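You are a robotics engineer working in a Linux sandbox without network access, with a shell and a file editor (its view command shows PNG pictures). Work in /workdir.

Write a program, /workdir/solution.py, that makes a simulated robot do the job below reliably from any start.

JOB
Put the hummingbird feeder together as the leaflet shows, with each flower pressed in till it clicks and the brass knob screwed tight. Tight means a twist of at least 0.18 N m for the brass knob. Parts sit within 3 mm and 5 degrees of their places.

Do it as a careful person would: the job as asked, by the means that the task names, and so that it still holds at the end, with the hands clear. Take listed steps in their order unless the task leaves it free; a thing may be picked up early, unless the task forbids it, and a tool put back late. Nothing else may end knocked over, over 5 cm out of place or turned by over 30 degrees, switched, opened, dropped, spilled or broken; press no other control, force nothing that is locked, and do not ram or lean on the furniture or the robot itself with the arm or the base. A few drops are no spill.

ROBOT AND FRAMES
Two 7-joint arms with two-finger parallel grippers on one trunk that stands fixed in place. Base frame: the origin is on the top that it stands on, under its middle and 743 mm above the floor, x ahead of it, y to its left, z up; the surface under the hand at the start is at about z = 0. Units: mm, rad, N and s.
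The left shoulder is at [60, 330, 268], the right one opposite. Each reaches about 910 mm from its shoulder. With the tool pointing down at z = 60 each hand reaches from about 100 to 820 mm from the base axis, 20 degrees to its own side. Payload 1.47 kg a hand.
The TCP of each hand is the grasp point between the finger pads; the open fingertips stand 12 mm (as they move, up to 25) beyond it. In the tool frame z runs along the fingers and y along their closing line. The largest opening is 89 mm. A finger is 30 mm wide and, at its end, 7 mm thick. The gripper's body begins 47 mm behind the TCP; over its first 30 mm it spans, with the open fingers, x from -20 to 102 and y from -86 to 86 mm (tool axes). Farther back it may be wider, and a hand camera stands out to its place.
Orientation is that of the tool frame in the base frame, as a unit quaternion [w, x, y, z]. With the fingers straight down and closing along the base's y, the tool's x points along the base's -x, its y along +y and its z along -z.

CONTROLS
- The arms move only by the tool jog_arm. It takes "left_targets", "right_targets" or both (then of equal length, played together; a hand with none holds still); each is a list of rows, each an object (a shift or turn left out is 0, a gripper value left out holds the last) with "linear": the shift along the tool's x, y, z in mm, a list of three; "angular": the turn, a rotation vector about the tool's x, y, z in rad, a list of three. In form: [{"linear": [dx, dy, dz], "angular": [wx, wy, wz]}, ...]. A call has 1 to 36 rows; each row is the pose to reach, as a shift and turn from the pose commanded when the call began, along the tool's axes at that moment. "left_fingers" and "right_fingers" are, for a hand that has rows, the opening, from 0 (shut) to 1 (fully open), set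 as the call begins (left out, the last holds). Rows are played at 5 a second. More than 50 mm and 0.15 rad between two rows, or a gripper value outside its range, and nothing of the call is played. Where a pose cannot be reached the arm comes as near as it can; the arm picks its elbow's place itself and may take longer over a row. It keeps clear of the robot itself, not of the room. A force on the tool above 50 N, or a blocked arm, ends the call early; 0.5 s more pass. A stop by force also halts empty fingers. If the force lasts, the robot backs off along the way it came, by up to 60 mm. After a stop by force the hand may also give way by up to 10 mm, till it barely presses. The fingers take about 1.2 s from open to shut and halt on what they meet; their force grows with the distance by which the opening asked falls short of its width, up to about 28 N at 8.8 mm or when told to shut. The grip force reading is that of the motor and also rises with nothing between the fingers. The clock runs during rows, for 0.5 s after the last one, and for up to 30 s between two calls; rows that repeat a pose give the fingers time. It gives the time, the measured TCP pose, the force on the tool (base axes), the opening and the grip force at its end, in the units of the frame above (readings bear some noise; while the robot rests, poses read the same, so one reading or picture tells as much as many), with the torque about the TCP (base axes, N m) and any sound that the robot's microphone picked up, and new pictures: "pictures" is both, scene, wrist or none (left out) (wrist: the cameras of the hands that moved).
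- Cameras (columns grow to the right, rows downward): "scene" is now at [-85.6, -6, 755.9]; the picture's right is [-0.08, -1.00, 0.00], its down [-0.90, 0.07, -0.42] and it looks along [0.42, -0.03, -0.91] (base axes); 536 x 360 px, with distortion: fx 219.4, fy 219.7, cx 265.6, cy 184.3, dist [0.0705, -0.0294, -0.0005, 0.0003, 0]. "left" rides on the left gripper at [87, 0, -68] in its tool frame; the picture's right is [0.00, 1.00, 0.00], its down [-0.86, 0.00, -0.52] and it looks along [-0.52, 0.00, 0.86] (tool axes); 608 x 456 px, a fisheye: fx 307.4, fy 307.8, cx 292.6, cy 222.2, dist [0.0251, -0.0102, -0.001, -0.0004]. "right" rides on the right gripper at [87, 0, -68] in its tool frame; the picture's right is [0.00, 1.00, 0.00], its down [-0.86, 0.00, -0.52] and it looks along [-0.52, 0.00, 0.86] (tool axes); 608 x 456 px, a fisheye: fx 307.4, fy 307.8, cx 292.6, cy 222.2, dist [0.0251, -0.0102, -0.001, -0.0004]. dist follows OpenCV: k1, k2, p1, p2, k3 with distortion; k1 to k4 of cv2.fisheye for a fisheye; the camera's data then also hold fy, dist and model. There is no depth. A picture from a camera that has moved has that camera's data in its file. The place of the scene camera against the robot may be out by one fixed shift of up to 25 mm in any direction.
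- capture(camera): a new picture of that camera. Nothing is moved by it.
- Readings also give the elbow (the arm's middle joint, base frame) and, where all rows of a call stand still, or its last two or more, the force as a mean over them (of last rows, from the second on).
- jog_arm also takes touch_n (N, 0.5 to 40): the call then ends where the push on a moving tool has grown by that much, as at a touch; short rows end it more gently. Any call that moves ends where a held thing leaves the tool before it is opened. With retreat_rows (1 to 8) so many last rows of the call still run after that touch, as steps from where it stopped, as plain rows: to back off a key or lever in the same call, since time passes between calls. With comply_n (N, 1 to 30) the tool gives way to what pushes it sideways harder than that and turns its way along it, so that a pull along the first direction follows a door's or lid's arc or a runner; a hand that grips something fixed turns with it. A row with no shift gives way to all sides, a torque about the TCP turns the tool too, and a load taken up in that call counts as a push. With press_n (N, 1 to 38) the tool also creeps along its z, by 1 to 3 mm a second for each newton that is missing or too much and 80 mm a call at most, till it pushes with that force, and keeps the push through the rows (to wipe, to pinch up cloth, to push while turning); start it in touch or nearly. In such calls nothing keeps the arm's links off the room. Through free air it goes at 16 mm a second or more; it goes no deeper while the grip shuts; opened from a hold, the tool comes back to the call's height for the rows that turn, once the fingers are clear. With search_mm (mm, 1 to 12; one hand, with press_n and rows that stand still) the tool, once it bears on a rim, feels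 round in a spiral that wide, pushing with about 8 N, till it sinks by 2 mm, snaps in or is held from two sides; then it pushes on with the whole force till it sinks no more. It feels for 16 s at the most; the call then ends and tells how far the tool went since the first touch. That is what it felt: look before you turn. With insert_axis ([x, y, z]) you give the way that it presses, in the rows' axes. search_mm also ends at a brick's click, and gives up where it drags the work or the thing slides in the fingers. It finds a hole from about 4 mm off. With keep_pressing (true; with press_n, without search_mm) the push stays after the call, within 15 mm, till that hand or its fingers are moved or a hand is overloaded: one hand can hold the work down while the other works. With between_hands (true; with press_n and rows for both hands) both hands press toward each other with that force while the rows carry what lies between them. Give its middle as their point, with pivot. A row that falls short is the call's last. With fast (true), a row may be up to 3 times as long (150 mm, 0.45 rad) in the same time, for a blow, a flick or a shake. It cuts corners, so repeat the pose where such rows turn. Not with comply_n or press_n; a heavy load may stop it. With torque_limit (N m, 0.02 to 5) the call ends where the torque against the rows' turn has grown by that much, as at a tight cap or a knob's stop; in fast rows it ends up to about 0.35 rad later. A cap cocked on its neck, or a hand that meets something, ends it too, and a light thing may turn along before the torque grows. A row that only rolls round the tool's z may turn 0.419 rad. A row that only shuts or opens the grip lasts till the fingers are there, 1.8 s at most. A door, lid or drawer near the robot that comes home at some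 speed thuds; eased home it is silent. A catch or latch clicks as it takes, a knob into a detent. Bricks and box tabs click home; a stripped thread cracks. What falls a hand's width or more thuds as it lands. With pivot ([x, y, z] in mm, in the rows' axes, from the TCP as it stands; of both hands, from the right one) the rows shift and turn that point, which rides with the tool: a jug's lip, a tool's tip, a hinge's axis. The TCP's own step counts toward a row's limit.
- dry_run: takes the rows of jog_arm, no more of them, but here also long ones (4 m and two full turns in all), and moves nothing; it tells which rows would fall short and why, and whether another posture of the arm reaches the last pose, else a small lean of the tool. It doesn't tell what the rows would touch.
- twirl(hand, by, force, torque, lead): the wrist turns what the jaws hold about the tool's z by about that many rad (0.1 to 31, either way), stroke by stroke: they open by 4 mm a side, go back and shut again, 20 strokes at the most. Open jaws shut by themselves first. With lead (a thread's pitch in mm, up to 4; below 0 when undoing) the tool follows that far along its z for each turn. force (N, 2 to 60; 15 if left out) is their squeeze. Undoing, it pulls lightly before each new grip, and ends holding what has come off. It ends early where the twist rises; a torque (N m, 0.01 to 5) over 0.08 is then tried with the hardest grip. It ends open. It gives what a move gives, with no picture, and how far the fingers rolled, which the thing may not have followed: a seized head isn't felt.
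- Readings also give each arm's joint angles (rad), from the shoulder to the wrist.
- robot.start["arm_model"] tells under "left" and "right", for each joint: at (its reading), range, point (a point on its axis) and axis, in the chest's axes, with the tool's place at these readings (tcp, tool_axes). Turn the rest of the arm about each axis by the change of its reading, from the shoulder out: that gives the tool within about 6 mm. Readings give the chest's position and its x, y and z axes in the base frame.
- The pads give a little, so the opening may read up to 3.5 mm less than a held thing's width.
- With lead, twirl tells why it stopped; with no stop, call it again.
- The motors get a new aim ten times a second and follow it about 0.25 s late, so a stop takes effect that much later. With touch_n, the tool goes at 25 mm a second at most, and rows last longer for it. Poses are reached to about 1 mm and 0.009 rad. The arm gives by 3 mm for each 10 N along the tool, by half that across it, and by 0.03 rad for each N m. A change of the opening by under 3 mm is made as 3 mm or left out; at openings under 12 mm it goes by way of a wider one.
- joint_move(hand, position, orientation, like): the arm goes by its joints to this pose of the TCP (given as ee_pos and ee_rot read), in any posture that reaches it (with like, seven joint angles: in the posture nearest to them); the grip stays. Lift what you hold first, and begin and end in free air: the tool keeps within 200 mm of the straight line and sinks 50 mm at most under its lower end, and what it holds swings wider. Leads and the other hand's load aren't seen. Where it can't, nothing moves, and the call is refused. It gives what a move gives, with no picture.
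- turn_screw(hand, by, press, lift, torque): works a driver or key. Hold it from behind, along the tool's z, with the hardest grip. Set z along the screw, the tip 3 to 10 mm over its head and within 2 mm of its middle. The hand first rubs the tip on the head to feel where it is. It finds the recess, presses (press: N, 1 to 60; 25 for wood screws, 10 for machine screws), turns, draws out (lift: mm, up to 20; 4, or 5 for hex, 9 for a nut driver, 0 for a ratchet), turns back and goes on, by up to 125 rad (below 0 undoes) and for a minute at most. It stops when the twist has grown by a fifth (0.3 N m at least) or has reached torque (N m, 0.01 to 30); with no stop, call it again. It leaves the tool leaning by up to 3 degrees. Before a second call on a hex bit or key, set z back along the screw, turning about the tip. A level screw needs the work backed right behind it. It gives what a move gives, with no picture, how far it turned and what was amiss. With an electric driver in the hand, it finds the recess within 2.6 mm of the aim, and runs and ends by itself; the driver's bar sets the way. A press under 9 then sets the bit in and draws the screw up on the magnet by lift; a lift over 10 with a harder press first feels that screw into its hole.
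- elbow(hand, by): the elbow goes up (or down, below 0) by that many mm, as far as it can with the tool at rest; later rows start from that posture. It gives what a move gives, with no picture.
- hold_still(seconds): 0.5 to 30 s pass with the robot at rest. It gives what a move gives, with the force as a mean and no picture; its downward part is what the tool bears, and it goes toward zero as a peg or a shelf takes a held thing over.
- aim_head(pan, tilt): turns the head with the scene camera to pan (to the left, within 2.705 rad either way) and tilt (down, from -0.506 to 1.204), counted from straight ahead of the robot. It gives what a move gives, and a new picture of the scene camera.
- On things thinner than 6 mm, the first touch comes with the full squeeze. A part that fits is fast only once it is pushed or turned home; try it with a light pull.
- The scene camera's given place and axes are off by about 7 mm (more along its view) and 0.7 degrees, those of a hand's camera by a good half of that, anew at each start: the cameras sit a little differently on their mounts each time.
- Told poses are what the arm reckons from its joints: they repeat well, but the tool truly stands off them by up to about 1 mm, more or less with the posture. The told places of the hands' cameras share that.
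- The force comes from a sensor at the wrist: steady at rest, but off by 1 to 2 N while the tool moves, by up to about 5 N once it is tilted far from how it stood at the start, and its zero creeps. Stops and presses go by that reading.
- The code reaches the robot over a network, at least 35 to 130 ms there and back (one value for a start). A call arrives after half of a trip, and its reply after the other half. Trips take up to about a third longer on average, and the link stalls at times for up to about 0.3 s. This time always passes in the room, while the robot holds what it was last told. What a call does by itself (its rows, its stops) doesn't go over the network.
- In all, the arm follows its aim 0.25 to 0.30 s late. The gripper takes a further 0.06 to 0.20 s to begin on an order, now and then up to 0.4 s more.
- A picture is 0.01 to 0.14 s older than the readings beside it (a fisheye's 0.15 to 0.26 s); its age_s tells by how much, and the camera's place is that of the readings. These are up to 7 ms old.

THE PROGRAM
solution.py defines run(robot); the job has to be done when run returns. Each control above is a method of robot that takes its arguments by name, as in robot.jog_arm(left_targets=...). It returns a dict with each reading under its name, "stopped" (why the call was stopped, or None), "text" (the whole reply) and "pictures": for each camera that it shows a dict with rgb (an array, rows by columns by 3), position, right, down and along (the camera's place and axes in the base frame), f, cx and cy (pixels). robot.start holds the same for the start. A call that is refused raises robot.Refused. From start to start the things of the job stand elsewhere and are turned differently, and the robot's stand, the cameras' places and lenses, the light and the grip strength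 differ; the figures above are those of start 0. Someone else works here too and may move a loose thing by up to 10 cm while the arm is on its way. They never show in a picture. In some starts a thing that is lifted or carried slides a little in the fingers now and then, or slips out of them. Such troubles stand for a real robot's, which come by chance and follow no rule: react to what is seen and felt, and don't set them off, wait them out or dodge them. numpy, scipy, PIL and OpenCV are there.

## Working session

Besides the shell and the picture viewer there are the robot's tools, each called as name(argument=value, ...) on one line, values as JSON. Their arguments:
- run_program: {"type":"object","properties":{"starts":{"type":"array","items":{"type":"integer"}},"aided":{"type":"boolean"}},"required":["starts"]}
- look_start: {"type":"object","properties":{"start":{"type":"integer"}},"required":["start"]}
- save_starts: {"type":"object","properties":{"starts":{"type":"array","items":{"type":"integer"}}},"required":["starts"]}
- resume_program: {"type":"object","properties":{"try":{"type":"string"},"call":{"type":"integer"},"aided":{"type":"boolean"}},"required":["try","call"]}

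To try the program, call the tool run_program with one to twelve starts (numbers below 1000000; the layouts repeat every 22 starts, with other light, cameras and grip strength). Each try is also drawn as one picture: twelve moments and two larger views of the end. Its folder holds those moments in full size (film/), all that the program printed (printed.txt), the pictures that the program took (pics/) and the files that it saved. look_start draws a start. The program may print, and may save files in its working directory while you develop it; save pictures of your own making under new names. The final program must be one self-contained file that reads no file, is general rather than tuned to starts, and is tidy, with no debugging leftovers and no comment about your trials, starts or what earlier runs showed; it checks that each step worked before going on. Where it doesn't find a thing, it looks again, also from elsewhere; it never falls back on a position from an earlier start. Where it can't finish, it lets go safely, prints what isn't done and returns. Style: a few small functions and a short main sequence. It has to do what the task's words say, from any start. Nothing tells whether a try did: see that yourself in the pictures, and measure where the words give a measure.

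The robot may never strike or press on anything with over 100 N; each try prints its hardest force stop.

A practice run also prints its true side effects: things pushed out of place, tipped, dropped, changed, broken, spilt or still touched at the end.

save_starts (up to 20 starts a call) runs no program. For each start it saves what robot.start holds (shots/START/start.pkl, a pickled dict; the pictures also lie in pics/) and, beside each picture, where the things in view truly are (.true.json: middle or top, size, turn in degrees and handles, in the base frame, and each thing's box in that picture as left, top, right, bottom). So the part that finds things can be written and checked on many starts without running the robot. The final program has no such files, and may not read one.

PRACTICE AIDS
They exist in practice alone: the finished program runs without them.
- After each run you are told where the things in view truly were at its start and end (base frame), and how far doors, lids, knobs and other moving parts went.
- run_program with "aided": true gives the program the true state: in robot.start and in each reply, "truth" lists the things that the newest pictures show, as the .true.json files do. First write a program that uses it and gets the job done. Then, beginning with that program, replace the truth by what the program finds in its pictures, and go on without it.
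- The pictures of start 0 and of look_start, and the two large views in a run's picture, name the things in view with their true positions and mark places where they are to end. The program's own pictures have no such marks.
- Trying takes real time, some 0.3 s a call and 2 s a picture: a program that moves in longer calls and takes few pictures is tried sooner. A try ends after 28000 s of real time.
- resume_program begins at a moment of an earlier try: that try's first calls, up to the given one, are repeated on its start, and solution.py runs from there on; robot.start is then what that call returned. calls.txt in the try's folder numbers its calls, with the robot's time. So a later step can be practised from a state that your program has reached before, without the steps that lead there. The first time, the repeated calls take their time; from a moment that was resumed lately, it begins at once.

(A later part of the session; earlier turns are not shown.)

```bash
cd /workdir && cat src/a_shapes.py src/b_view.py
```

```text
"""Puts the hummingbird feeder together: moat, basin, cover, six flowers, brass knob.

Units are mm, rad and N, in the base frame.
A tool pose is (x, y, z, yaw, lean): yaw points to the camera's side of the hand, and lean
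swings the fingers toward that side. The fingers always close along a level line.
A thing's pose is (x, y, z, heading, tilt, spin): the point on its axis where it is gripped,
the way and the angle that its top is tipped, and its turn about its own axis.
"""
import re
from dataclasses import dataclass, replace
from functools import cached_property
from itertools import chain, groupby, islice, product

import cv2
import numpy as np
from scipy import ndimage, optimize
from scipy.spatial.transform import Rotation
from scipy.stats import qmc

PI = np.pi
UP = np.array([0.0, 0.0, 1.0])


class Trouble(Exception):
    """A step did not go as it should and has to be tried anew."""


# ---------------------------------------------------------------- geometry

def wrap(angle):
    return (angle + PI) % (2 * PI) - PI


def length(v):
    return np.linalg.norm(v, axis=-1)


def unit(v):
    return v / (length(v)[..., None] + 1e-9)


def level(angle):
    """Level unit vectors at these bearings."""
    return np.stack([np.cos(angle), np.sin(angle), np.zeros_like(angle)], -1)


def turns(count, period=2 * PI):
    return np.arange(count) * period / count


def apart(a, b):
    """Distance on the table's plane."""
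    return length(np.asarray(a)[..., :2] - np.asarray(b)[..., :2])


def raised(pose, by):
    pose = np.array(pose, float)
    pose[..., 2] += by
    return pose


def tool_axes(pose):
    yaw, lean = np.asarray(pose)[..., 3], np.asarray(pose)[..., 4, None]
    return np.stack([level(yaw) * np.cos(lean) + UP * np.sin(lean), level(yaw - PI / 2),
                     level(yaw) * np.sin(lean) - UP * np.cos(lean)], -1)


def backed(pose, by):
    """The tool pose drawn back along its fingers."""
    pose = np.array(pose, float)
    pose[..., :3] -= by * tool_axes(pose)[..., 2]
    return pose


def tool_at(point, offset, yaw, lean):
    """The tool pose that brings `offset` (tool axes) to `point`."""
    pose = np.array([0, 0, 0, yaw, lean], float)
    pose[:3] = point - tool_axes(pose) @ offset
    return pose


def thing_axes(pose):
    return Rotation.from_euler("ZYZ", pose[..., 3:]).as_matrix()


# A solid is a function that gives the distance of points from it, below zero inside.

def outside(*excess):
    return np.sqrt(sum(np.maximum(e, 0) ** 2 for e in excess)) + np.minimum(np.max(excess, 0), 0)


def box(centre, half, axes=np.eye(3)):
    return lambda points: outside(*np.moveaxis(abs((points - centre) @ axes) - half, -1, 0))


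def post(centre, radius, bottom, top):
    return lambda points: outside(apart(points, centre) - radius,
                                  np.maximum(points[..., 2] - top, bottom - points[..., 2]))


def balls(centres, radii):
    return lambda points: (length(points[..., None, :] - centres) - radii).min(-1)


# ---------------------------------------------------------------- the things of the job

ROD_TOP = 168
PORT_RADIUS = 50
COVER_PLATE = 129
FLOWER_TOP = 144.7


def petals(radius, angle):
    return radius * (1 - (radius > 12) * 0.16 * (1 - abs(np.cos(2.5 * angle))))


def oblong(radius, angle):
    return radius / np.maximum(abs(np.cos(angle)), abs(np.sin(angle)) / 1.6)


@dataclass(eq=False)
class Kind:
    """A shape, given as a (radius, height) profile that is swept round the axis."""
    name: str
    colour: str
    profile: list
    bulk: list              # (radius, top) of upright cylinders that enclose it
    grip: float = 0         # height at which the fingers take it
    width: float = 0        # its width there
    bite: float = 0         # how far below that the fingertips go
    seat: float = 0         # height of its underside in the finished feeder
    rests: tuple = (0,)     # tilts, in degrees, at which it can lie
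    period: float = 0       # spin after which it looks the same again; 0 if it is round
    outline: object = None  # radius as a function of the angle, if it is not round
    rings: tuple = ()       # further circles (height, radius) that show as edges

    @cached_property
    def mesh(self):
        """Surface points by profile point and angle, counted from the grip point."""
        radius, height = np.array(self.profile, float).T
        angle = turns(60)
        radius = self.outline(radius[:, None], angle) if self.outline else radius[:, None]
        return radius[..., None] * level(angle) + (height - self.grip)[:, None, None] * UP

    @cached_property
    def section(self):
        """The solid part of the profile, in cells of half a millimetre."""
        cells = np.zeros((400, 400), np.uint8)
        half = np.array(self.profile) * 2
        for side in (1, -1):
            cv2.fillPoly(cells, [np.int32(half * (side, 1) + (200, 10))], 1)
        return cv2.erode(cells, np.ones((5, 5))) > 0

    def contains(self, points):
        radius = length(points[..., :2])
        if self.outline:
            angle = np.arctan2(points[..., 1], points[..., 0])
            radius = radius ** 2 / (self.outline(radius, angle) + 1e-9)
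        row = np.clip(2 * (points[..., 2] + self.grip) + 10.5, 0, 399).astype(int)
        return self.section[row, np.clip(2 * radius + 200.5, 0, 399).astype(int)]

    def rest_height(self, tilt):
        """Height of the grip point over what it lies on."""
        radius, height = np.array(self.profile, float).T
        return (radius * abs(np.sin(tilt)) - (height - self.grip) * np.cos(tilt)).max()


FOOT = Kind("foot", "stone",
            [(0, 0), (73, 0), (75, 12), (71.5, 26), (58, 40), (34, 52), (10.5, 55), (10.5, 58),
             (3.6, 58), (3.6, ROD_TOP), (0, ROD_TOP)],
            [(76, 26), (71, 40), (55, 58), (5, ROD_TOP)])
ROD = Kind("rod", "yellow", [(3.6, 0), (3.6, 20), (3.6, 40), (0, 40)], [(5, 40)], seat=ROD_TOP - 40)
HOLDER = Kind("flower holder", "wood", [(0, 0), (55, 0), (55, 18), (0, 18)], [(88, 18)],
              period=PI, outline=oblong)
MOAT = Kind("ant moat", "copper",
            [(4, 0), (27, 0), (28, 19), (24.3, 19), (24.3, 3), (11, 3), (11, 34), (4, 34), (4, 1)],
            [(29, 20), (11, 34)], grip=30, width=20.5, bite=7, seat=58)
BASIN = Kind("basin", "green",
             [(4, 0), (68, 0), (71, 34), (67, 34), (67, 6), (10.2, 6), (10.2, 34), (4, 34), (4, 1)],
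             [(72, 34)], grip=25, width=20.2, bite=11, seat=92)
COVER = Kind("cover", "red",
             [(4, 0), (74.7, 0), (74.7, 9), (15, 9), (15, 34), (4, 34), (4, 1)],
             [(94, 9), (15, 34)], grip=24, width=29.6, bite=11, seat=120,
             rings=((7.5, 94), (7.5, 89.8)))
FLOWER = Kind("flower", "yellow",
              [(0, 0), (3.6, 0), (4.5, 2), (4.5, 9), (9.5, 9), (15, 17), (15, 24.2), (0, 24.2)],
              [(15, 25)], grip=21, width=28.7, bite=11.5, seat=120.5, rests=(0, 58, 90, 180),
              period=2 * PI / 5, outline=petals, rings=((24.2, 4.3),))
KNOB = Kind("brass knob", "yellow",
            [(0, 0), (13.6, 0), (15.1, 14), (8, 14), (8, 20.5), (5, 23.2), (0, 25)],
            [(15, 25)], grip=9, width=29.2, bite=5.5, seat=154, rests=(0, 88, 137))
KINDS = (FOOT, HOLDER, COVER, BASIN, MOAT, FLOWER, KNOB)


@dataclass(eq=False)
class Thing:
    kind: Kind
    pose: np.ndarray

    @property
    def upright(self):
        return abs(self.pose[4]) < 0.2

    @property
    def tipped(self):
        return 0.2 <= self.pose[4] < 3

    @property
    def floor(self):
        """Height of its lowest point."""
        return self.pose[2] - self.kind.rest_height(self.pose[4])

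    @property
    def deck(self):
        """Height of the top of its widest part."""
        return self.floor + self.kind.bulk[0][1]

    @property
    def surface(self):
        return self.pose[:3] + self.kind.mesh.reshape(-1, 3) @ thing_axes(self.pose).T

    @property
    def middle(self):
        """The middle of the box around it."""
        return (self.surface.min(0) + self.surface.max(0)) / 2

    @property
    def solids(self):
        if self.kind is HOLDER:
            return [box(self.pose[:3], (55, 88, 18), thing_axes(self.pose))]
        bulk = self.kind.bulk
        if not self.upright:
            bulk = [(apart(self.surface, self.pose).max(), np.ptp(self.surface[:, 2]))]
        return [post(self.pose, radius, self.floor, self.floor + top) for radius, top in bulk]


@dataclass
class Leaflet:
    """A tent of card; `foot` is the middle of its printed side's lower edge."""
    foot: np.ndarray
    facing: float

    @property
    def axes(self):
        """Toward the reader, to the reader's right, up."""
        return np.stack([level(self.facing), level(self.facing + PI / 2), UP], -1)

    @property
    def surface(self):
        local = [(x, y, z) for x, z in ((0, 0), (-135, 265), (-195, 0)) for y in (-213, 213)]
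        corners = self.foot + np.array(local) @ self.axes.T
        return np.linspace(corners[:, None], corners, 6)

    def solid(self, points):
        x, y, z = np.moveaxis((points - self.foot) @ self.axes, -1, 0)
        section = np.max([0.891 * x + 0.454 * z, -0.975 * (x + 195) + 0.22 * z, z - 267], 0)
        return outside(section, abs(y) - 212) - 4


# ---------------------------------------------------------------- pictures

OPEN = 88.8
CAMERA = np.array([87, 0, -68])
# Middle and spread of log(red / green) and log(green / blue), counted from the table's own.
TINTS = {"yellow": ((0.15, 1.15), (0.27, 0.72)), "copper": ((0.82, 0.72), (0.45, 0.36)),
         "red": ((1.1, 0), (0.62, 0.28)), "green": ((-0.27, -0.02), (0.14, 0.13)),
         "wood": ((0.17, 0.24), (0.11, 0.1)), "table": ((0, 0), (0.16, 0.2)),
         "stone": ((-0.06, -0.14), (0.14, 0.1))}


def fingertip(opening):
    """How far the fingertips stand beyond the TCP."""
    return np.interp(opening, (0, 18, 31, 44, 58, 71, OPEN), (24.4, 25.3, 25, 23.8, 21.6, 18.5, 12.3))


def blur(image, sigma):
    return cv2.GaussianBlur(np.float32(image), (0, 0), sigma)


class View:
    """A picture of a hand's camera. `mount` is how that camera sits off its told place:
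    a shift and a turn about the TCP, both in tool axes."""

    def __init__(self, picture, tool, opening, mount):
        self.picture, self.tool, self.opening = picture, tool, opening
        self.rgb = np.float32(picture["rgb"])
        self.set_mount(mount)

    def set_mount(self, mount):
        shift, turn = mount.reshape(2, 3) @ tool_axes(self.tool).T
        turn = Rotation.from_rotvec(turn).as_matrix()
        self.eye = self.tool[:3] + turn @ (self.picture["position"] - self.tool[:3]) + shift
        self.axes = turn @ np.column_stack([self.picture[way] for way in ("right", "down", "along")])

    def from_tool(self, points):
        return self.tool[:3] + points @ tool_axes(self.tool).T

    def project(self, points):
        lens, local = self.picture, (points - self.eye) @ self.axes
        aside = np.hypot(local[..., :1], local[..., 1:2]) + 1e-9
        angle = np.minimum(np.arctan2(aside, local[..., 2:]), 1.4)
        scale = angle * np.polyval([*lens["dist"][::-1], 1], angle ** 2) / aside
        return local[..., :2] * scale * (lens["f"], lens["fy"]) + (lens["cx"], lens["cy"])

    def sample(self, image, points):
        """The image's values where a two-dimensional array of points shows."""
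        return cv2.remap(image, np.float32(self.project(points)), None, cv2.INTER_LINEAR)

    def shadow(self, points):
        """The pixels that a convex body with these corners hides."""
        mask = np.zeros(self.rgb.shape[:2], np.uint8)
        pixels = np.int32(self.project(points.reshape(-1, 3)).round())
        return cv2.dilate(cv2.fillConvexPoly(mask, cv2.convexHull(pixels), 1), np.ones((7, 7))) > 0

    @cached_property
    def free(self):
        """One where the picture shows the room, zero where the hand or the lens's rim is."""
        row, column = np.indices(self.rgb.shape[:2])
        free = np.hypot(column - self.picture["cx"], row - self.picture["cy"]) < 330
        y, tip = self.opening / 2, fingertip(self.opening)
        finger = [(y, tip), (y + 8, tip), (y, tip - 55), (y + 15, tip - 55)]
        knuckle = [(y + 6, tip - 36), (y + 22, tip - 36), (y + 52, -62), (y, -62)]
        palm = [(0, -46), (70, -46), (0, -80), (70, -80)]
        for side, body in product((1, -1), (finger, knuckle, palm)):
            corners = np.array([(x, side * y, z) for x in (-15, 16) for y, z in body])
            free &= ~self.shadow(self.from_tool(corners))
        return np.float32(free)

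    @cached_property
    def edges(self):
        """For each pixel, how clear an edge it is on, as a vector at twice the edge's angle."""
        light = self.rgb * (1 + (self.rgb / 255) ** 5)
        slope_y, slope_x = np.gradient(blur(light, 0.7), axis=(0, 1))
        slope = (slope_y - 1j * slope_x) / (blur(light, 3) + 20)
        field = ((2.5 * slope - 1.5 * slope.mean(-1, keepdims=True)) ** 2).sum(-1)
        strength = np.sqrt(abs(field)) + 1e-9
        field /= strength * (blur(cv2.dilate(strength, np.ones((5, 5))), 1) + 0.1)
        return np.float32(np.dstack([field.real, field.imag, np.ones(field.shape)]))

    @cached_property
    def tint(self):
        tint, usual = -np.diff(np.log(blur(self.rgb, 0.8) + 6)), np.float32((0.06, 0.1))
        dull = (self.free > 0) & (abs(tint - usual) < (0.2, 0.3)).all(-1)
        return tint - np.median(np.vstack([tint[dull], usual]), 0)

    def colour(self, name):
        """How much each pixel is of that colour; stone is speckled, and sun bleaches pale things."""
        middle, spread = np.float32(TINTS[name])
        amount = np.clip(1.5 - length((self.tint - middle) / spread) ** 2, 0, 1)
        if name == "stone":
            speckle = blur(length(self.edges[..., :2]), 4) - length(blur(self.edges[..., :2], 4))
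            amount *= np.clip(6 * speckle - 0.9, 0, 1)
        if name in ("yellow", "wood"):
            red, green = self.rgb[..., 0], self.rgb[..., 1]
            bleached = np.minimum((green - 215) / 15, (green + 14 - red) / 8)
            amount = np.maximum(amount, np.minimum(bleached, 0.7))
        return amount

    def hide(self, surface):
        self.free[self.shadow(surface)] = 0

    def match(self, field, pieces):
        """How well each set of short lines (set, line, end, xyz) lies on edges, and its weight."""
        ends = self.project(pieces)
        middle = np.float32(ends.mean(2))
        way = (ends[:, :, 1] - ends[:, :, 0]) @ (1, 1j) + 1e-6
        weight = np.sqrt(abs(way))
        seen = cv2.remap(field, middle, None, cv2.INTER_LINEAR)
        agreement = (seen[..., :2] @ (1, -1j) * (way / abs(way)) ** 2).real
        return np.array([(weight * agreement).sum(1), (weight * seen[..., 2]).sum(1)])
```

```bash
cd /workdir && cat src/b2_fit.py src/b3_find.py src/e_plan.py
```

```text
# ---------------------------------------------------------------- fitting shapes to pictures

SCATTER = np.vstack([np.zeros(6), 2 * qmc.Halton(6, scramble=False).random(240)[1:] - 1])
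ROUNDS = ((1, 2.5), (0.45, 1.5), (0.2, 0.8), (0.08, 0.3))
FINGER_EDGES = ([(-13, 44.4, 11.3), (13, 44.4, 11.3)], [(-14.5, 44.4, 10), (-14.5, 44.4, -22)],
                [(14.3, 46.5, 11.7), (14.3, 51.5, 11.7)], [(14.3, 52, 10), (14.3, 53.3, -25)])


def pieces_of(points):
    return np.stack([points[:-1], points[1:]], 1)


def find_mount(views):
    """Where the camera truly sits on the hand, from the outline of the open fingers."""
    half = np.vstack([pieces_of(np.linspace(*ends, 12)) for ends in FINGER_EDGES])
    fingers, view = np.vstack([half, half * (1, -1, 1)]), views[0]
    edges, shift = np.mean([v.edges for v in views], 0), np.zeros(3)
    for reach, sigma in ((12, 6), (6, 3), (3, 2), (1.5, 1)):
        tries, field = shift + reach * SCATTER[:, :3], blur(edges, sigma)
        total, weight = view.match(field, view.from_tool(fingers - tries[:, None, None]))
        shift = tries[np.argmax(total / weight)]

    def misfit(mount):
        moved, turn = fingers - mount[:3], mount[3:]
        total, weight = view.match(field, view.from_tool(moved - np.cross(turn, moved))[None])[:, 0]
        return 100 * turn @ turn - total / weight

    simplex = np.append(shift, (0, 0, 0)) + np.eye(7, 6) * np.repeat((0.7, 0.006), 3)
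    return optimize.fmin(misfit, simplex[-1], initial_simplex=simplex, xtol=0.01, disp=False)


def outline(kind, eye):
    """The rims and contours that show from `eye`, as short lines in the shape's own axes."""
    here, beside = kind.mesh, np.roll(kind.mesh, -1, 1)
    normal = unit(np.cross(beside[1:] - here[:-1], here[1:] - beside[:-1]))
    facing = ((eye - (here[1:] + beside[:-1]) / 2) * normal).sum(-1) > 0
    rim = (facing[1:] != facing[:-1]) | facing[1:] & ((normal[1:] * normal[:-1]).sum(-1) < 0.4)
    contours = np.stack([here[:-1], here[1:]], 2)[facing != np.roll(facing, 1, 1)]
    circle = level(np.linspace(0, 2 * PI, 41))
    pieces = np.vstack([np.stack([here[1:-1], beside[1:-1]], 2)[rim],
                        *(pieces_of(np.linspace(a, b, 2 + int(length(b - a) / 2))) for a, b in contours),
                        *(pieces_of(raised(r * circle, z - kind.grip)) for z, r in kind.rings)])
    middle = pieces.mean(1, keepdims=True)
    sight = middle + unit(eye - middle) * np.geomspace(2, 120, 24)[:, None]
    return pieces[~kind.contains(sight).any(1)]


def likeness(kind, poses, views, fields):
    """How well the views show that shape at each of these poses, which lie close together."""
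    axes, sums = thing_axes(poses), 0
    for view, field in zip(views, fields):
        pieces = outline(kind, (view.eye - poses[0, :3]) @ axes[0])
        placed = poses[:, None, :3] + pieces.reshape(-1, 3) @ axes.transpose(0, 2, 1)
        total, weight = view.match(field, placed.reshape(len(poses), -1, 2, 3))
        if kind is FLOWER and unit(view.eye - poses[0, :3]) @ axes[0, :, 2] > 0.2:
            red_eye = view.sample(view.tint, poses[None, :, :3] + 3.2 * axes[..., 2])[0, :, 0]
            total += weight * np.clip(red_eye - 0.36, -0.12, 0.08)
        sums = sums + np.array([total, weight])
    return sums[0] / (sums[1] + 15)


def fit(guesses, views, reach):
    """The best fit within `reach` (for each number of a pose) of the guesses, and its likeness."""
    for share, sigma in ROUNDS:
        fields = [blur(view.edges * view.free[..., None], sigma) for view in views]
        results = []
        for guess in guesses:
            tries = guess.pose + share * np.array(reach) * SCATTER[:, (0, 1, 4, 3, 5, 2)]
            scores = likeness(guess.kind, tries, views, fields)
            results.append((Thing(guess.kind, tries[scores.argmax()]), scores.max()))
        results.sort(key=lambda result: -result[1])
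        guesses = [thing for thing, _ in results[:2 + len(results) // 4]]
    return results[0]


def ways_to_lie(kind, place, floor=0.0):
    """Guesses for a thing that rests about there. On the feeder, an upright flower is in a port."""
    spins = turns(round(kind.period / 0.6), kind.period) if kind.period else [0]
    stands_on = min(floor, kind.seat)
    return [Thing(kind, np.array([*place[:2], (floor if tilt else stands_on) + kind.rest_height(tilt),
                                  heading, tilt, spin]))
            for tilt in np.radians(kind.rests)
            for heading in turns(12 if 0 < tilt < PI else 1) for spin in spins]


# ---------------------------------------------------------------- finding things on the table

SURE = 0.28             # likeness from which a thing counts as seen
CELL = 4
GRID = np.mgrid[-40:960:CELL, -860:861:CELL, 0:1].reshape(3, 250, -1).transpose(1, 2, 0)
# The red pictures on the leaflet: middle (to the right, up the sheet), half width, half height.
LEAFLET_REDS = ((150, 69, 37, 37), (50, 98, 37, 21), (-52, 33, 50, 25), (-152, 77, 31, 16),
                (148, 222, 33, 17), (-52, 202, 21, 18))


def blend(views, points, measure):
    """What the views together show at these points; the near ones count most."""
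    sums = 0
    for view in views:
        seen = view.sample(np.dstack([measure(view) * view.free, view.free]), points)
        sums = sums + seen * (400 / length(points - view.eye))[..., None] ** 4
    return sums[..., 0] / (sums[..., 1] + 0.03)


def disc_mean(image, inner, outer):
    reach = int(outer / CELL)
    radius = CELL * np.hypot(*np.mgrid[-reach:reach + 1, -reach:reach + 1])
    disc = np.float32((radius >= inner) & (radius <= outer))
    return cv2.filter2D(image, -1, disc / disc.sum())


def floor_under(points, things):
    """What a small thing would lie on at these points: the table, the holder or the cover."""
    floor = np.zeros(points.shape[:-1])
    for thing in things:
        if thing.kind in (HOLDER, COVER):
            plate, *hub = (solid(raised(points * (1, 1, 0), thing.deck - 1)) for solid in thing.solids)
            floor[np.all([plate < 0, *(gap > 8 for gap in hub)], 0)] = thing.deck
    return floor


def patches(views, colour, radius, height, floor=0):
    """Places of round patches of that colour over the table, the clearest first."""
    points = raised(GRID, floor + height)
    own = blend(views, points, lambda view: view.colour(colour))
    ground = np.maximum(blend(views, points, lambda view: view.colour("table")), floor > 0)
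    around = disc_mean(ground, radius, radius + 45)
    clear = disc_mean(own, 0, radius) - disc_mean(own, 1.3 * radius, 1.3 * radius + 12)
    clear *= np.clip(3 * around - 0.3, 0, 1)
    peaks = (clear > 0.12) & (clear == ndimage.maximum_filter(clear, int(3 * radius / CELL)))
    return points[peaks][np.argsort(-clear[peaks])]


def best_views(views, place):
    ring = (place + 25 * level(turns(8)))[None]
    return sorted(views, key=lambda v: length(v.eye - place) * (3 - 2 * v.sample(v.free, ring).mean()))[:3]


def find_leaflet(views):
    right, up = np.mgrid[-200:201:12, 10:250:12].reshape(2, -1)
    red = np.any([np.hypot((right - a) / w, (up - b) / h) < 1 for a, b, w, h in LEAFLET_REDS], 0)
    sheet = np.column_stack([-0.454 * up, right, 0.891 * up])
    tries = [Leaflet(disc * (1, 1, 0) + 31 * level(facing) - 150 * level(facing + PI / 2), facing)
             for disc in patches(views, "red", 37, 61)[:8] for facing in turns(48)]
    for reach in (25, 10, 4, 0) if tries else ():
        points = np.array([leaflet.foot + sheet @ leaflet.axes.T for leaflet in tries])
        seen = blend(views, points, lambda view: np.clip(3 * view.tint[..., 0] - 0.2, 0, 1))
        scores = seen[:, red].mean(1) - 2 * seen[:, ~red].mean(1)
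        best = tries[scores.argmax()]
        tries = [Leaflet(best.foot + (x, y, 0), best.facing + turn / 200)
                 for x, y, turn in reach * SCATTER[:, :3]]
    return best if tries and scores.max() > 0.3 else None


def kinds_at(place, views, colour):
    """The kinds that a patch of that colour may be; the knob's yellow is redder than a flower's."""
    if colour != "yellow":
        return [kind for kind in KINDS if kind.colour == colour]
    disc = place[:3] + np.array([3, 6, 9, 12])[:, None, None] * level(turns(12))
    red, yellow = np.vstack([view.sample(view.tint * view.free[..., None], disc) for view in views]).T
    clear = yellow >= 0.7 * np.percentile(abs(yellow), 90)
    redness = np.median(red[clear]) / max(np.median(yellow[clear]), 0.6) if clear.any() else 0
    return [kind for kind, fits in ((FLOWER, redness < 0.225), (KNOB, redness > 0.175)) if fits]


def recognise(kinds, place, views, floor=0.0, reach=8):
    """The thing of one of these kinds that rests about there, and its likeness. In doubt it is
    taken to be upright."""
    results = [fit(list(guesses), views, (reach, reach, 0, 0.25, 0, 0.3)) for kind in kinds
               for _, guesses in groupby(ways_to_lie(kind, place, floor), lambda guess: guess.upright)]
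    return max(results, key=lambda r: r[1] + (0.16 if r[0].upright else 0.1 * (r[0].kind is FLOWER)))


def find(views, colour, count, known, above=0):
    """Up to `count` things of one colour, other than the known ones, each with its likeness."""
    radius, top = next(kind for kind in KINDS if kind.colour == colour).bulk[0]
    height, supports, found = 0.75 * min(top, 30), known if radius < 30 else [], []

    def new(place, floor):
        things = [thing for thing in known + [thing for thing, _ in found] if thing.deck > floor + 1]
        return all(apart(place, thing.pose) > 0.6 * thing.kind.bulk[0][0] + 14 for thing in things)

    places = patches(views, colour, min(radius, 80), height, floor_under(GRID, supports)) if count else ()
    for place in islice((p for p in places if p[2] > above and new(p, p[2] - height)), count + 5):
        near, floor = best_views(views, place), place[2] - height
        thing, score = recognise(kinds_at(place, near, colour), place, near, floor, reach=6 + radius / 10)
        if score > 0.6 * SURE and new(thing.pose, floor):
            found.append((thing, score))
        if sum(score > SURE for _, score in found) == count:
            break
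    return sorted(found, key=lambda result: -result[1])[:count]


def read_ports(cover, views):
    """The cover's turn, and for each port whether it shows a flower and whether it shows at all."""
    ports = cover.pose[:3] * (1, 1, 0) + PORT_RADIUS * level(cover.pose[5] - PI / 6 + turns(720))
    petals = raised(ports[:, None] + 9 * level(turns(12)), FLOWER_TOP)
    seen = blend(views, petals, lambda view: view.free).mean(1)
    filled = blend(views, petals, lambda view: view.colour("yellow")).mean(1) > 0.3 * seen
    circle = pieces_of(level(np.linspace(0, 2 * PI, 25)))
    eye, hole = raised(4.3 * circle, FLOWER_TOP), raised(4.8 * circle, COVER_PLATE)
    pieces = ports[:, None, None] + np.where(filled[:, None, None, None], eye, hole)
    clear = sum(view.match(blur(view.edges * view.free[..., None], 1), pieces)[0] for view in views)
    best = np.argmax(clear.reshape(6, -1).sum(0))
    return cover.pose[5] - PI / 6 + turns(720)[best], filled[best::120], seen[best::120] > 0.5


# ---------------------------------------------------------------- choosing how to hold a thing

PLAY = 12               # how much wider than a thing the fingers open
LOOK_BACK = 70          # how far short of a grip the hand stops to look
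YAWS = np.linspace(-2.5, 2.5, 41)
LEANS = (0, 0.25, 0.5, 0.62, 0.72, -0.25, -0.45)
DRY_RUNS = 70           # how many poses are tried out for one plan
AWKWARD = 120           # cost from which a thing is rather laid down on the way


@dataclass(eq=False)
class Grip:
    arm: Arm
    kind: Kind
    pose: np.ndarray        # the tool's pose as it takes the thing
    offset: np.ndarray      # the thing's grip point in tool axes
    righted: float          # the tool's lean at which the thing stands upright
    rough: bool             # taken anyhow, only to be laid down again
    cost: float

    @property
    def shape(self):
        """Balls in tool axes that fill the hand and what it holds."""
        radius = self.kind.bulk[0][0]
        centres = np.vstack([(radius - 13) * level(turns(16)), 0 * UP]) + (13 - self.kind.grip) * UP
        centres = centres @ tool_axes([0, 0, 0, 0, self.righted]) + self.offset
        return np.vstack([np.column_stack([centres, np.full(17, 15)]), hand_balls(self.kind.width)])


def effort(arm, poses, shape, solids, slant):
    """How tight and awkward each pose is, come to from above or (slant) along the fingers."""
    ways = [backed(poses, by) if slant else raised(poses, by) for by in (0, 25, 50, 75)]
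    gaps = arm.gaps(np.vstack(ways), shape, solids).reshape(-1, 4, len(poses)).min(1)
    yaw, lean = abs(arm.to_polar(poses)[:, 3:]).T
    blocked = (gaps[0] < 0) | (gaps[1] < 25) | (gaps.min(0) < -1.5) | (yaw > 2.75)
    twist = yaw ** 2 * (1 + 4 * lean) + 100 * (np.sin(yaw) * lean) ** 2
    axes_in_line = length(arm.posture(ways[2])[1][:, (1, 5)]) < 0.17
    return (np.clip(16 - gaps, 0, 16) ** 2).sum(0) / 8 + twist + 40 * axes_in_line + NEVER * blocked


def hold_points(thing, lean, righted):
    """(offset, cost) for places in the hand where the grip point may go, so that the fingertips'
    lower corners stay clear. A tipped thing may also be taken with a corner of the fingers."""
    kind, x = thing.kind, np.arange(-10.0, 10.5)
    stances = [] if thing.upright else [(lean, thing.pose[2] - thing.floor - 1.2)]
    stances += [(righted, kind.bite + thing.tipped)] if abs(righted) < 0.8 else []
    bites = np.min([(room - 15 * abs(np.sin(a)) - x * np.sin(a)) / np.cos(a) for a, room in stances], 0)
    best = np.argmax(bites - 0.03 * x ** 2 - NEVER * (abs(x) > 8))
    choice = [(x[best], bites[best], 0)]
    choice += [(x[i], 6, 60) for i in (0, -1) if thing.tipped and bites[i] > 7]
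    return [(np.array([x, 0, fingertip(kind.width) - bite]), cost + 4 * max(min(kind.bite, 7) - bite, 0))
            for x, bite, cost in choice]


def ways_to_take(arm, thing):
    """All grips that fit the thing, whatever stands around it."""
    kind, (heading, tilt), yaws = thing.kind, thing.pose[3:5], arm.bearing(thing.pose) + YAWS
    if thing.tipped:
        ways = [([heading + PI * (side < 0)], lean, lean + side * tilt)
                for side in (1, -1) for lean in (*LEANS, 1)]
    else:
        ways = [(yaws, lean, lean + tilt) for lean in (LEANS if thing.upright else [-0.25])]
    found = [Grip(arm, kind, tool_at(thing.pose[:3], offset, yaw, lean), offset, righted, False, cost)
             for some_yaws, lean, righted in ways
             for offset, cost in hold_points(thing, lean, righted) for yaw in some_yaws]
    if not thing.upright:
        middle, offset = thing.middle, 19 * UP
        poses = [tool_at(raised(middle, 5 * abs(lean)), offset, yaw, lean)
                 for yaw in yaws for lean in (*LEANS, -0.6, 1.05)]
        found += [Grip(arm, kind, pose, offset, pose[4], True, 90) for pose in poses]
    return found


def grips(bench, thing, solids):
    """The ways to take the thing, the easiest first; one that has been tried before costs more."""
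    found = []
    for arm in bench.arms:
        ways = ways_to_take(arm, thing)
        poses = np.array([grip.pose for grip in ways])
        costs = effort(arm, poses, hand_balls(thing.kind.width + PLAY), solids, True) + 8 * abs(poses[:, 4])
        for old in bench.tried:
            costs += 25 * (length((poses - old.pose) * (1, 1, 1, 60, 150)) < 30)
        found += [replace(grip, cost=grip.cost + cost) for grip, cost in zip(ways, costs) if cost < NEVER]
    return sorted(found, key=lambda grip: grip.cost)


def fittings(bench, grip, but):
    """(cost, tool pose) for the ways to put a thing that is held like this into the feeder."""
    arm, kind = grip.arm, grip.kind
    if grip.rough or abs(grip.righted) > (0.05 if kind in (MOAT, KNOB) else 0.8):
        return []
    poses = np.array([tool_at(seat, grip.offset, arm.bearing(seat) + yaw, grip.righted)
                      for seat in bench.seats(kind) for yaw in YAWS[::2]])
    solids = bench.solids(but + ([] if kind is FLOWER else bench.feeder[:4]))
    knuckles = [ball for ball in hand_balls(OPEN) if ball[2] < -50]
    costs = effort(arm, raised(poses, 2), np.vstack([hand_balls(kind.width + 10), knuckles]), solids, False)
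    costs += 25 * abs(grip.righted) + (abs(apart(poses, arm.shoulder) - 400) / 100) ** 2
    return [(costs[i], poses[i]) for i in np.argsort(costs)[:6] if costs[i] < NEVER]


def direct_plans(bench, thing, but):
    """(cost, grip, goal) for taking the thing straight to its seat, the best first."""
    plans, known = [], {}
    for grip in grips(bench, thing, bench.solids(but)):
        key = (grip.arm, grip.righted, *grip.offset)
        if key not in known:
            known[key] = fittings(bench, grip, but)
        plans += [(grip.cost + cost, grip, goal) for cost, goal in known[key]]
        if len(plans) > 150:
            break
    return sorted(plans, key=lambda plan: plan[0])


def free_spots(bench, thing):
    """Places between the shoulders where the thing could be laid down, the roomiest first."""
    spots = np.mgrid[170:561:15, -290:291:15, 10:11].reshape(3, -1).T.astype(float)
    solids = bench.solids([thing]) + [post(arm.shoulder, 130, 0, 330) for arm in bench.arms]
    room = np.min([solid(spots) for solid in solids], 0) - thing.kind.bulk[0][0]
    room = np.minimum(room, apart(spots, bench.top.pose) - 110)
    merit = np.minimum(room, 70) - 0.05 * apart(spots, (350, bench.top.pose[1] / 3))
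    while (room > 15).any():
        spot = spots[np.argmax(np.where(room > 15, merit, -NEVER))]
        room[apart(spots, spot) < 70] = 0
        yield spot * (1, 1, 0)


def layings(thing, grip, spot, solids):
    """(cost, goal, thing as it will lie) for the ways to lay it down there. What lies on its back
    or side is turned toward upright as far as the hand can."""
    kind, arm, tilt, lean = thing.kind, grip.arm, thing.pose[4], grip.pose[4]
    height, yaws = (grip.pose[:3] + tool_axes(grip.pose) @ grip.offset)[2] - thing.floor, YAWS[::4]
    if tilt > 1.2 and not grip.rough:
        lean, yaws = np.clip(grip.righted, -0.45, 1.08), np.array([0, 2.6, -2.6])
        height = kind.rest_height(grip.righted - lean)
        tilt = max(rest for rest in np.radians(kind.rests[:2]) if rest < abs(grip.righted - lean) + 0.7)
        if abs(lean - grip.pose[4]) < 0.9:
            return []
    goals = np.array([tool_at(raised(spot, height), grip.offset, yaw, lean)
                      for yaw in arm.bearing(spot) + yaws])
    costs = grip.cost + effort(arm, goals, hand_balls(kind.width + PLAY), solids, False)
    headings = (goals[:, 3] + PI * (grip.righted < lean)) * (tilt > 0.2)
    return [(cost, goal, Thing(kind, np.array([*spot[:2], kind.rest_height(tilt), heading, tilt, 0])))
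            for cost, goal, heading in zip(costs, goals, headings) if cost < NEVER]


def relay_plans(bench, thing, to_beat):
    """(grip, goal, thing as it will lie) for laying it down where, or so that, it is easier to take."""
    solids = bench.solids([thing])
    holds = grips(bench, thing, solids)
    for rough, spot in product((False, True), islice(free_spots(bench, thing), 10)):
        plans = [(*laying, grip) for arm in bench.arms
                 for grip in [g for g in holds if (g.arm, g.rough) == (arm, rough)][:8]
                 for laying in layings(thing, grip, spot, solids)]
        useful = {}
        for cost, goal, laid, grip in sorted(plans, key=lambda plan: plan[0]):
            heading = laid.pose[3]
            if heading not in useful:
                useful[heading] = rough or thing.pose[4] > 1.2 or any(
                    plan[0] < to_beat for plan in direct_plans(bench, laid, [thing]))
            if useful[heading] and cost < to_beat:
                yield grip, goal, laid


def plan_for(bench, thing):
    """The best plan that the arm can follow: a grip, a goal, and how the thing will lie if the goal
    is on the table. None if there is no such plan."""
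    checked = {}

    def possible(arm, pose, before):
        key = (arm, *pose)
        if key not in checked:
            rows = bench.route(arm, before, thing.kind.width + PLAY) if len(checked) < DRY_RUNS else []
            checked[key] = bool(rows) and arm.reaches([*rows[3::3], before, pose])
        return checked[key]

    direct = direct_plans(bench, thing, [thing])
    easy = [(grip, goal, None) for cost, grip, goal in direct if cost < AWKWARD]
    hard = [(grip, goal, None) for cost, grip, goal in direct if cost >= AWKWARD]
    to_beat = min([cost for cost, *_ in direct if cost >= AWKWARD], default=NEVER) - 15
    for grip, goal, laid in chain(easy, relay_plans(bench, thing, to_beat), hard):
        if (grip.arm, *grip.pose) not in checked and len(checked) < DRY_RUNS:
            bench.park(bench.other(grip.arm), np.linspace(thing.pose[:3], goal[:3], 4))
        if (possible(grip.arm, grip.pose, backed(grip.pose, LOOK_BACK))
                and possible(grip.arm, goal, raised(goal, 75))):
            return grip, goal, laid
    return None


def choose(bench, kind):
    """The easiest loose thing of that kind that can be taken, and the plan for it."""
    choice = [thing for thing in bench.loose if thing.kind is kind and bench.walls(thing.pose) > 80]
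    choice.sort(key=lambda t: (t.floor < COVER.seat, not t.upright, apart(t.pose, bench.top.pose)))
    for thing in choice:
        plan = plan_for(bench, thing)
        if plan:
            return thing, *plan
    raise Trouble(f"no way to take the {kind.name} was found" if choice else f"no {kind.name} was found")
```

```bash
cd /workdir && cat src/c_arm.py; cat dev/build.sh; cat dev/logwrap.py; cat /tmp/s0.txt /tmp/s1.txt
```

```text
# ---------------------------------------------------------------- the arms

WRIST_REACH = (118, 639)
WRIST_BACK = 1.47       # how far the hand may bend back from the forearm
SWING_RADII = ((0, 900), (0, 610), (0, 520), (0, 680), (0, 730), (0, 780), (270, 560), (0, 400),
               (380, 400), (250, 300))
NEVER = 1000            # cost of what cannot be done
MAST = [box((0, 0, 90), (72, 28, 20)), post((0, 0), 48, 0, 80), post((-10, 0), 38, 0, 800)]
SHOULDER = ((66, 0, 330), (146, 215, 320), (130, 200, 620))     # (radius, bottom, top)


def hand_balls(opening):
    """Balls (x, y, z, radius) in tool axes that fill the fingers, the hand and its camera."""
    y, tip = opening / 2, fingertip(opening)
    half = [(x, y + r, tip - back, r) for x in (-11.5, -4, 4, 11.5)
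            for back, r in ((3.5, 3.5), (13, 4), (23, 4.5), (34, 5))]
    half += [(0, y + 8, tip - 28, 8), (0, y + 12, tip - 48, 14), (0, y + 27, -62, 16),
             (0, 28, -70, 24), (0, 20, -115, 38)]
    middle = [(0, 0, -70, 24), (90, 0, -72, 24), (60, 0, -105, 14), (-42, 0, -105, 22),
              (0, 0, -165, 45), (0, 0, -215, 45), (0, 0, -255, 48)]
    return np.vstack([half, np.array(half) * (1, -1, 1, 1), middle])


def steps_between(poses, step, turn):
    """How many rows a stretch takes, given evenly spaced poses along it."""
    change = np.diff(poses, axis=0) * (len(poses) - 1)
    return int(np.ceil(max(length(change[:, :3]).max() / step, length(change[:, 3:]).max() / turn)))


def line(start, goal, step):
    goal = np.array(goal, float)
    goal[3] = start[3] + wrap(goal[3] - start[3])
    return list(np.linspace(start, goal, max(steps_between([start, goal], step, 0.13), 1) + 1)[1:])


def corners(joints):
    """Those of these postures between which the joints may simply turn at an even rate."""
    found = [0]
    for last in range(2, len(joints)):
        stretch = joints[found[-1]:last + 1]
        if abs(stretch - np.linspace(stretch[0], stretch[-1], len(stretch))).max() > 0.022:
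            found.append(last - 1)
    return [*found[1:], len(joints) - 1]


class Arm:
    """One arm with its hand. Polar poses are (radius, bearing, z, yaw from the bearing, lean)."""

    def __init__(self, robot, name, side):
        self.robot, self.name, self.side = robot, name, side
        self.shoulder = np.array([60.0, 330 * side, 268])
        self.reading = robot.start
        self.mount = None
        self.grip = None
        self.clicked = False
        self.elbow_room = 500

    @property
    def pose(self):
        turn = Rotation.from_quat(np.roll(self.reading[self.name + "_ee_rot"], -1))
        yaw, pitch, _ = turn.as_euler("ZYX")
        return np.array([*self.reading[self.name + "_ee_pos"], yaw, -pitch])

    @property
    def opening(self):
        return self.reading[self.name + "_width"]

    @property
    def joints(self):
        return self.reading[self.name + "_joint angles"]

    @property
    def solids(self):
        pose = self.pose
        hand = np.array([(0, 0, -30), (60, 0, -80), (0, 0, -110), (0, 0, -180), (0, 0, -240)])
        centres = np.vstack([pose[:3] + hand @ tool_axes(pose).T, self.posture(pose[None])[0][0]])
        return [balls(centres, 75)]

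    def bearing(self, place):
        return np.arctan2(place[..., 1] - self.shoulder[1], place[..., 0] - self.shoulder[0])

    def to_polar(self, pose):
        radius, bearing = apart(pose, self.shoulder), self.bearing(pose)
        return np.stack([radius, bearing, pose[..., 2], wrap(pose[..., 3] - bearing), pose[..., 4]], -1)

    def from_polar(self, polar):
        pose = np.array(polar, float)
        pose[..., 3] += pose[..., 1]
        pose[..., :2] = (self.shoulder + pose[..., :1] * level(pose[..., 1]))[..., :2]
        return pose

    def wound_polar(self):
        """The present polar pose, with the yaw counted the way the wrist is really wound."""
        polar, wrist = self.to_polar(self.pose), self.side * self.joints[6]
        polar[3] = wrist + wrap(polar[3] - wrist)
        return polar

    def posture(self, poses):
        """With the elbow on top: points from the wrist to the elbow and, roughly, the joint angles."""
        along = tool_axes(poses)[..., 2]
        flange = poses[:, :3] - self.shoulder - 247 * along
        out = unit(flange * (1, 1, 0))
        wrist = flange - 76 * unit(out - along * (out * along).sum(-1, keepdims=True))
        span, way = length(wrist)[:, None], unit(wrist)
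        ahead = np.clip((span ** 2 + 298 ** 2 - 351 ** 2) / (2 * span), -298, 298)
        elbow = ahead * way + np.sqrt(298 ** 2 - ahead ** 2) * unit(np.cross(np.cross(out, UP), way))
        upper, fore, hand = (np.arctan2(-v[:, 2], (v * out).sum(-1)) for v in (elbow, wrist - elbow, along))
        bearing, joints = np.arctan2(out[:, 1], out[:, 0]), np.zeros((7, len(poses)))
        joints[[0, 6]] = -self.side * bearing, self.side * (poses[:, 3] - bearing)
        joints[[1, 3, 5]] = upper + 1.39, fore - upper + 0.4, hand - fore - 0.22
        return self.shoulder + np.linspace(wrist, elbow, 6, axis=1), joints.T

    def gaps(self, poses, shape, solids):
        """The room left at each pose: in reach, before a straight wrist turns over, beside the elbow,
        over the table and to each solid."""
        forearm, joints = self.posture(poses)
        span = length(forearm[:, 0] - self.shoulder)
        spare = np.min([span - WRIST_REACH[0], WRIST_REACH[1] - span, 100 * (joints[:, 5] + WRIST_BACK)], 0)
        hand = poses[:, None, :3] + shape[:, :3] @ tool_axes(poses).transpose(0, 2, 1)
        points, radii = np.hstack([hand, forearm[:, :4]]), np.append(shape[:, 3], 4 * [55])
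        elbow = self.side * forearm[:, -1, 1] + 60 + 80 * np.cos(self.bearing(poses))
        aside = abs(np.sin(self.to_polar(poses)[:, 3:]).prod(1))
        gaps = [np.where(spare < 0, spare, 8 + spare / 2),
                np.maximum(35 + 200 * np.maximum(joints[:, 5] - 0.55 * aside, -0.8 * aside), 8),
                np.maximum(20 + (self.elbow_room - elbow) / 5, 1),
                (points[..., 2] - radii)[:, radii > 20].min(1),
                (post(self.shoulder, *SHOULDER[0])(hand) - shape[:, 3]).min(1)]
        for solid in (*solids, *(post(self.shoulder * (1, -1, 1), *size) for size in SHOULDER)):
            if solid(poses[:, :3]).min() < 150 or solid(points[:, -10:]).min() < 100:
                gaps.append((solid(points) - radii).min(1))
        return np.array(gaps)

    def route(self, goal, shape, solids, berths):
        """Poses that go up, swing round the shoulder and come down, clear of the solids and,
        where that is easy, of the berths. A load stays low for as long as it can."""
        start, goal, options = self.wound_polar(), self.to_polar(goal), []
        low = (0.75, 0.5, 0) if self.grip else (0,)
        for height, radii, share in product((90, 160, 230, 300, 360), SWING_RADII, low):
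            up, over = np.clip([start, goal], (radii[0], -9, height, -9, -9), (radii[1], 9, 999, 9, 9))
            up[4], over[4] = (lean if lean < 0.8 else 0.2 for lean in (up[4], over[4]))
            vias = [up, up + share * (over - up) * (1, 1, 0, 1, 1), over]
            rows = [self.from_polar(start)]
            for a, b in zip([start, *vias], [*vias, goal]):
                count = steps_between(self.from_polar(np.linspace(a, b, 9)), 32 if self.grip else 45, 0.135)
                rows.extend(self.from_polar(np.linspace(a, b, count + 1)[1:]))
            fine = np.linspace(rows, [*rows[1:], rows[-1]], 2, endpoint=False, axis=1).reshape(-1, 5)
            gaps = np.vstack([self.gaps(fine, shape, solids), self.gaps(fine, shape, berths).clip(5)])
            wanted = np.min([gaps[:, end, None] + 0.15 * length(fine[:, :3] - fine[end, :3]) - 2
                             for end in (0, -1)], 0)
            lack = np.maximum(np.minimum(wanted, 25) - gaps, 0)
            cost = len(rows) - 10 * share + (lack * np.interp(gaps, (-5, 0, 10), (50, 6, 1))).max(1).sum()
            options.append((cost, rows))
            if not lack.any():
                break
        cost, rows = min(options, key=lambda option: option[0])
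        return rows if cost < NEVER else []

    def rows(self, poses):
        back = Rotation.from_quat(np.roll(self.reading[self.name + "_ee_rot"], -1)).inv()
        return {self.name + "_targets": [
            {"linear": back.apply(pose[:3] - self.reading[self.name + "_ee_pos"]).tolist(),
             "angular": (back * Rotation.from_matrix(tool_axes(pose))).as_rotvec().tolist()}
            for pose in poses]}

    def reaches(self, poses):
        """Whether the robot says that it can go through these poses."""
        return "fall short" not in self.robot.dry_run(**self.rows(poses))["text"]

    def note(self, reading, may_stop=False):
        """Take in what a move reports; tells whether it stopped early."""
        self.reading, stopped = reading, reading["stopped"]
        self.clicked |= bool(re.search("heard.*(snap|click)", reading["text"]))
        if self.grip and self.opening < (4 if self.grip.rough else self.grip.kind.width - 5):
            kind, self.grip = self.grip.kind, None
            raise Trouble(f"the {kind.name} slipped out of the fingers")
        if stopped and not may_stop and "held thing left" not in stopped:
            raise Trouble(stopped)
        return bool(stopped)

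    def play(self, poses, opening=None, **options):
        """Go through the poses. Only a move with options may stop early; tells whether it did."""
        fingers = {} if opening is None else {self.name + "_fingers": min(opening / OPEN, 1)}
        if fingers and len(poses) > 1:
            poses = [*poses, *[poses[-1]] * (int(abs(opening - self.opening) / 13) + 2 - len(poses))]
        calls = (self.robot.jog_arm(**self.rows(poses[first:first + 36]), **fingers, **options)
                 for first in range(0, len(poses), 36))
        return any(self.note(reading, bool(options)) for reading in calls)

    def follow(self, route):
        """Go along a route by the joints, so that the elbow stays on top."""
        joints, done = self.posture(np.array(route))[1], 0
        righting = np.linspace(self.joints, joints[0], 2 + int(abs(self.joints[2]) / 0.35))[1:-1]
        for corner, like in [(0, like) for like in righting] + [(i, joints[i]) for i in corners(joints)]:
            pose = route[corner]
            turn = np.roll(Rotation.from_matrix(tool_axes(pose)).as_quat(), 1)
            try:
                self.note(self.robot.joint_move(hand=self.name, position=pose[:3].tolist(),
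                                                orientation=turn.tolist(), like=like.tolist()))
            except self.robot.Refused:
                self.play(route[done:corner + 1])
            if length(self.pose[:3] - pose[:3]) > 10:
                raise Trouble(f"the {self.name} hand did not get where it was sent")
            done = corner
        self.note(self.robot.hold_still(seconds=0.5))

    def roll(self, by):
        rows = [{"angular": [0, 0, float(angle)]} for angle in np.linspace(0, by, 9)[1:]]
        self.note(self.robot.jog_arm(**{self.name + "_targets": rows}))

    def move(self, goal, opening=None):
        self.play(line(self.pose, goal, 35) + [goal], opening)

    def feel(self, goal, step, force=3):
        """Go straight toward the goal, `step` a row; tells whether something was touched."""
        return self.play(line(self.pose, goal, step), touch_n=force)

    def press(self, force, **options):
        """Push straight down; with a search, tells whether a hole was found."""
        if abs(self.pose[4]) > 0.05:
            options["insert_axis"] = (-UP @ tool_axes(self.pose)).tolist()
        return self.play([self.pose] * (2 if "search_mm" in options else 6), press_n=force, **options)

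    def fingers(self, opening):
        self.play([self.pose], opening)

    def look(self):
        picture = self.robot.capture(camera=self.name)["pictures"][self.name]
        return View(picture, self.pose, self.opening, np.zeros(6) if self.mount is None else self.mount)


#!/bin/bash
cd /workdir
cat src/a_shapes.py src/b_view.py src/b2_fit.py src/b3_find.py src/c_arm.py src/d_bench.py src/e_plan.py src/f_task.py "$@" > solution.py
python -c "import ast;ast.parse(open('solution.py').read())" && wc -l solution.py


# ======== development logging (not part of the final program)
import pickle, time, traceback
np.set_printoptions(precision=2, suppress=True, linewidth=200)
_L = dict(t=0.0, calls=[], views=[], n=0, truth=None, pic=0)
_F = open('dev.txt', 'w'); _print = print; _T0 = time.time(); _troubles = []
def note(*a): _print('%6.1f #%d' % (_L['t'], _L['n']), *a, flush=True, file=_F)
def print(s):
    note(s); _print('%d: %s' % (_L['t'], s[:110])); _troubles.append(s)
    if len(_troubles) > 5: raise RuntimeError('too many troubles')
class _Proxy:
    def __init__(s, r): s.r = r; s.start = r.start; s.Refused = r.Refused
    def __getattr__(s, name):
        f = getattr(s.r, name)
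        def call(**k):
            if _L["t"] > 1700 or _L["n"] > 1200 or time.time() - _T0 > 3300: raise RuntimeError('time guard')
            try: r = f(**k)
            except s.Refused as e: note('   . REFUSED', name, str(e)[:200]); raise
            _L['n'] += 1
            _L['t'] = r.get('clock', _L['t'])
            if r.get('pictures'): _L['truth'] = r.get('truth')
            h = k.get('hand') or ('left' if 'left_targets' in k else 'right')
            opts = {a: b for a, b in k.items() if 'targets' not in a}
            _L['calls'].append((name, h, opts, {a: b for a, b in r.items() if a not in ('pictures',)}))
            if name == 'joint_move': note('   .', h[0], 'jm', np.array(r[h + '_ee_pos']), 'err %.1f' % length(np.array(r[h + '_ee_pos']) - k['position']), 'dq', np.array(r[h + '_joint angles']) - k['like'], 'w', r[h + '_width'], ' | '.join(l for l in r['text'].splitlines() if not re.match(r'(left|right|chest|clock|head )', l))[:200])
            if name in ('jog_arm', 'twirl'):
                extra = [l for l in r['text'].splitlines() if not re.match(r'(left|right|chest|clock|head )', l)]
                o = ' '.join('%s=%s' % (a.replace(h + '_', ''), np.round(b, 2)) for a, b in opts.items() if a not in ('hand', 'insert_axis'))
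                note('   .', h[0], name[:3], len(k.get(h + '_targets', [])), o, np.array(r[h + '_ee_pos']), 'F', np.array(r[h + '_force']), 'w', r[h + '_width'], ' | '.join(extra)[:200])
            elif name == 'dry_run' and 'fall short' in r['text']: note('   . dry:', r['text'][:150].replace('\n', ' '))
            return r
        return call
def _wrap(owner, name, after):
    d = owner if isinstance(owner, dict) else None
    f = d[name] if d else getattr(owner, name)
    def g(*a, **k):
        r = f(*a, **k)
        try: after(r, *a, **k)
        except Exception as e: note('LOG ERROR', name, repr(e))
        return r
    if d: d[name] = g
    else: setattr(owner, name, g)
_NAMES = {'rod': 'feeder foot', 'foot': 'feeder foot', 'ant moat': 'ant moat', 'basin': 'nectar basin', 'cover': 'feeder cover', 'flower': 'feeder flower', 'brass knob': 'brass knob', 'flower holder': 'flower holder'}
def _true(t):
    c = [x for x in (_L['truth'] or []) if x['name'] == _NAMES[t.kind.name]]
    if not c: return ''
    x = min(c, key=lambda x: apart(x['centre'], t.pose))
    return 'TRUE %s tilt %s yaw %s' % (x['centre'], x.get('tilt'), x.get('yaw'))
def _fit(r, guesses, views, reach):
    note('  fit', r[0].kind.name, r[0].pose, '%.2f' % r[1], 'v', [getattr(v, 'no', -1) for v in views], _true(r[0]))
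def _look(v, arm):
    v.no = len(_L['views'])
    _L['views'].append(dict(pic={a: b for a, b in v.picture.items() if a != 'rgb'}, png=cv2.imencode('.png', v.picture['rgb'])[1], q=v.tool, w=v.opening, hand=arm.name, truth=_L['truth'], n=_L['n'], t=_L['t'], mount=arm.mount,
                            held=arm.grip and (arm.grip.kind.name, arm.grip.offset.copy(), arm.grip.righted)))
def _plan(r, bench, thing):
    if not r: return note('NO PLAN', thing.kind.name, thing.pose)
    g, goal, laid = r
    note('PLAN', thing.kind.name, thing.pose, g.arm.name, g.arm.to_polar(g.pose), 'off', g.offset, '->', g.arm.to_polar(goal), 'RELAY' if laid else '')
_wrap(globals(), 'fit', _fit); _wrap(Arm, 'look', _look); _wrap(globals(), 'plan_for', _plan)
_wrap(globals(), 'take', lambda r, b, t, g: note('TOOK', t.kind.name, 'off', g.offset))
_wrap(globals(), 'find_seat', lambda r, b, a, g: note('SEAT goal', r))
_wrap(globals(), 'install', lambda r, b, a, g: note('INSTALLED', b.feeder[-1].kind.name))
_wrap(Bench, 'survey', lambda r, b: note('SURVEY', b.leaflet, [a.mount for a in b.arms]))
_run = run
def run(robot):
    try:
        p = _Proxy(robot); _run(p)
        r = p.capture(camera='scene')
    except Exception: note(traceback.format_exc()); _print(traceback.format_exc()[-400:])
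    finally: _print('real %d s' % (time.time() - _T0)); pickle.dump(_L, open('log.pkl', 'wb'))
018_start28 38 8s 10 
018_start30 0 24s 1 
018_start32 0 23s 1 
018_start33 14 22s 2 
018_start40 0 25s 1 
018_start42 79 10s 9 
018_start46 0 37s 1 
018_start48 11 50s 1 
018_start49 0 44s 1 
018_start49 25 45s 2 
018_start52 13 46s 1 
019_start42 0 50s 1 
019_start54 0 48s 1 
019_start54 44 22s 8 
019_start54 71 20s 8 
019_start55 0 49s 1 
019_start56 0 49s 1 
018_start28 0 26s 1 
018_start29 0 23s 1 
018_start30 13 22s 1 
018_start33 0 23s 1 
018_start33 57 5s 10 
018_start42 0 35s 1 
018_start45 0 65s 1 
018_start48 0 48s 1 
018_start48 28 43s 3 
018_start49 11 46s 1 
018_start52 0 49s 1 
018_start52 24 49s 1 
019_start42 33 15s 9 
019_start54 29 26s 7 
019_start54 58 20s 8 
019_start54 83 21s 8 
019_start55 47 9s 10 
```

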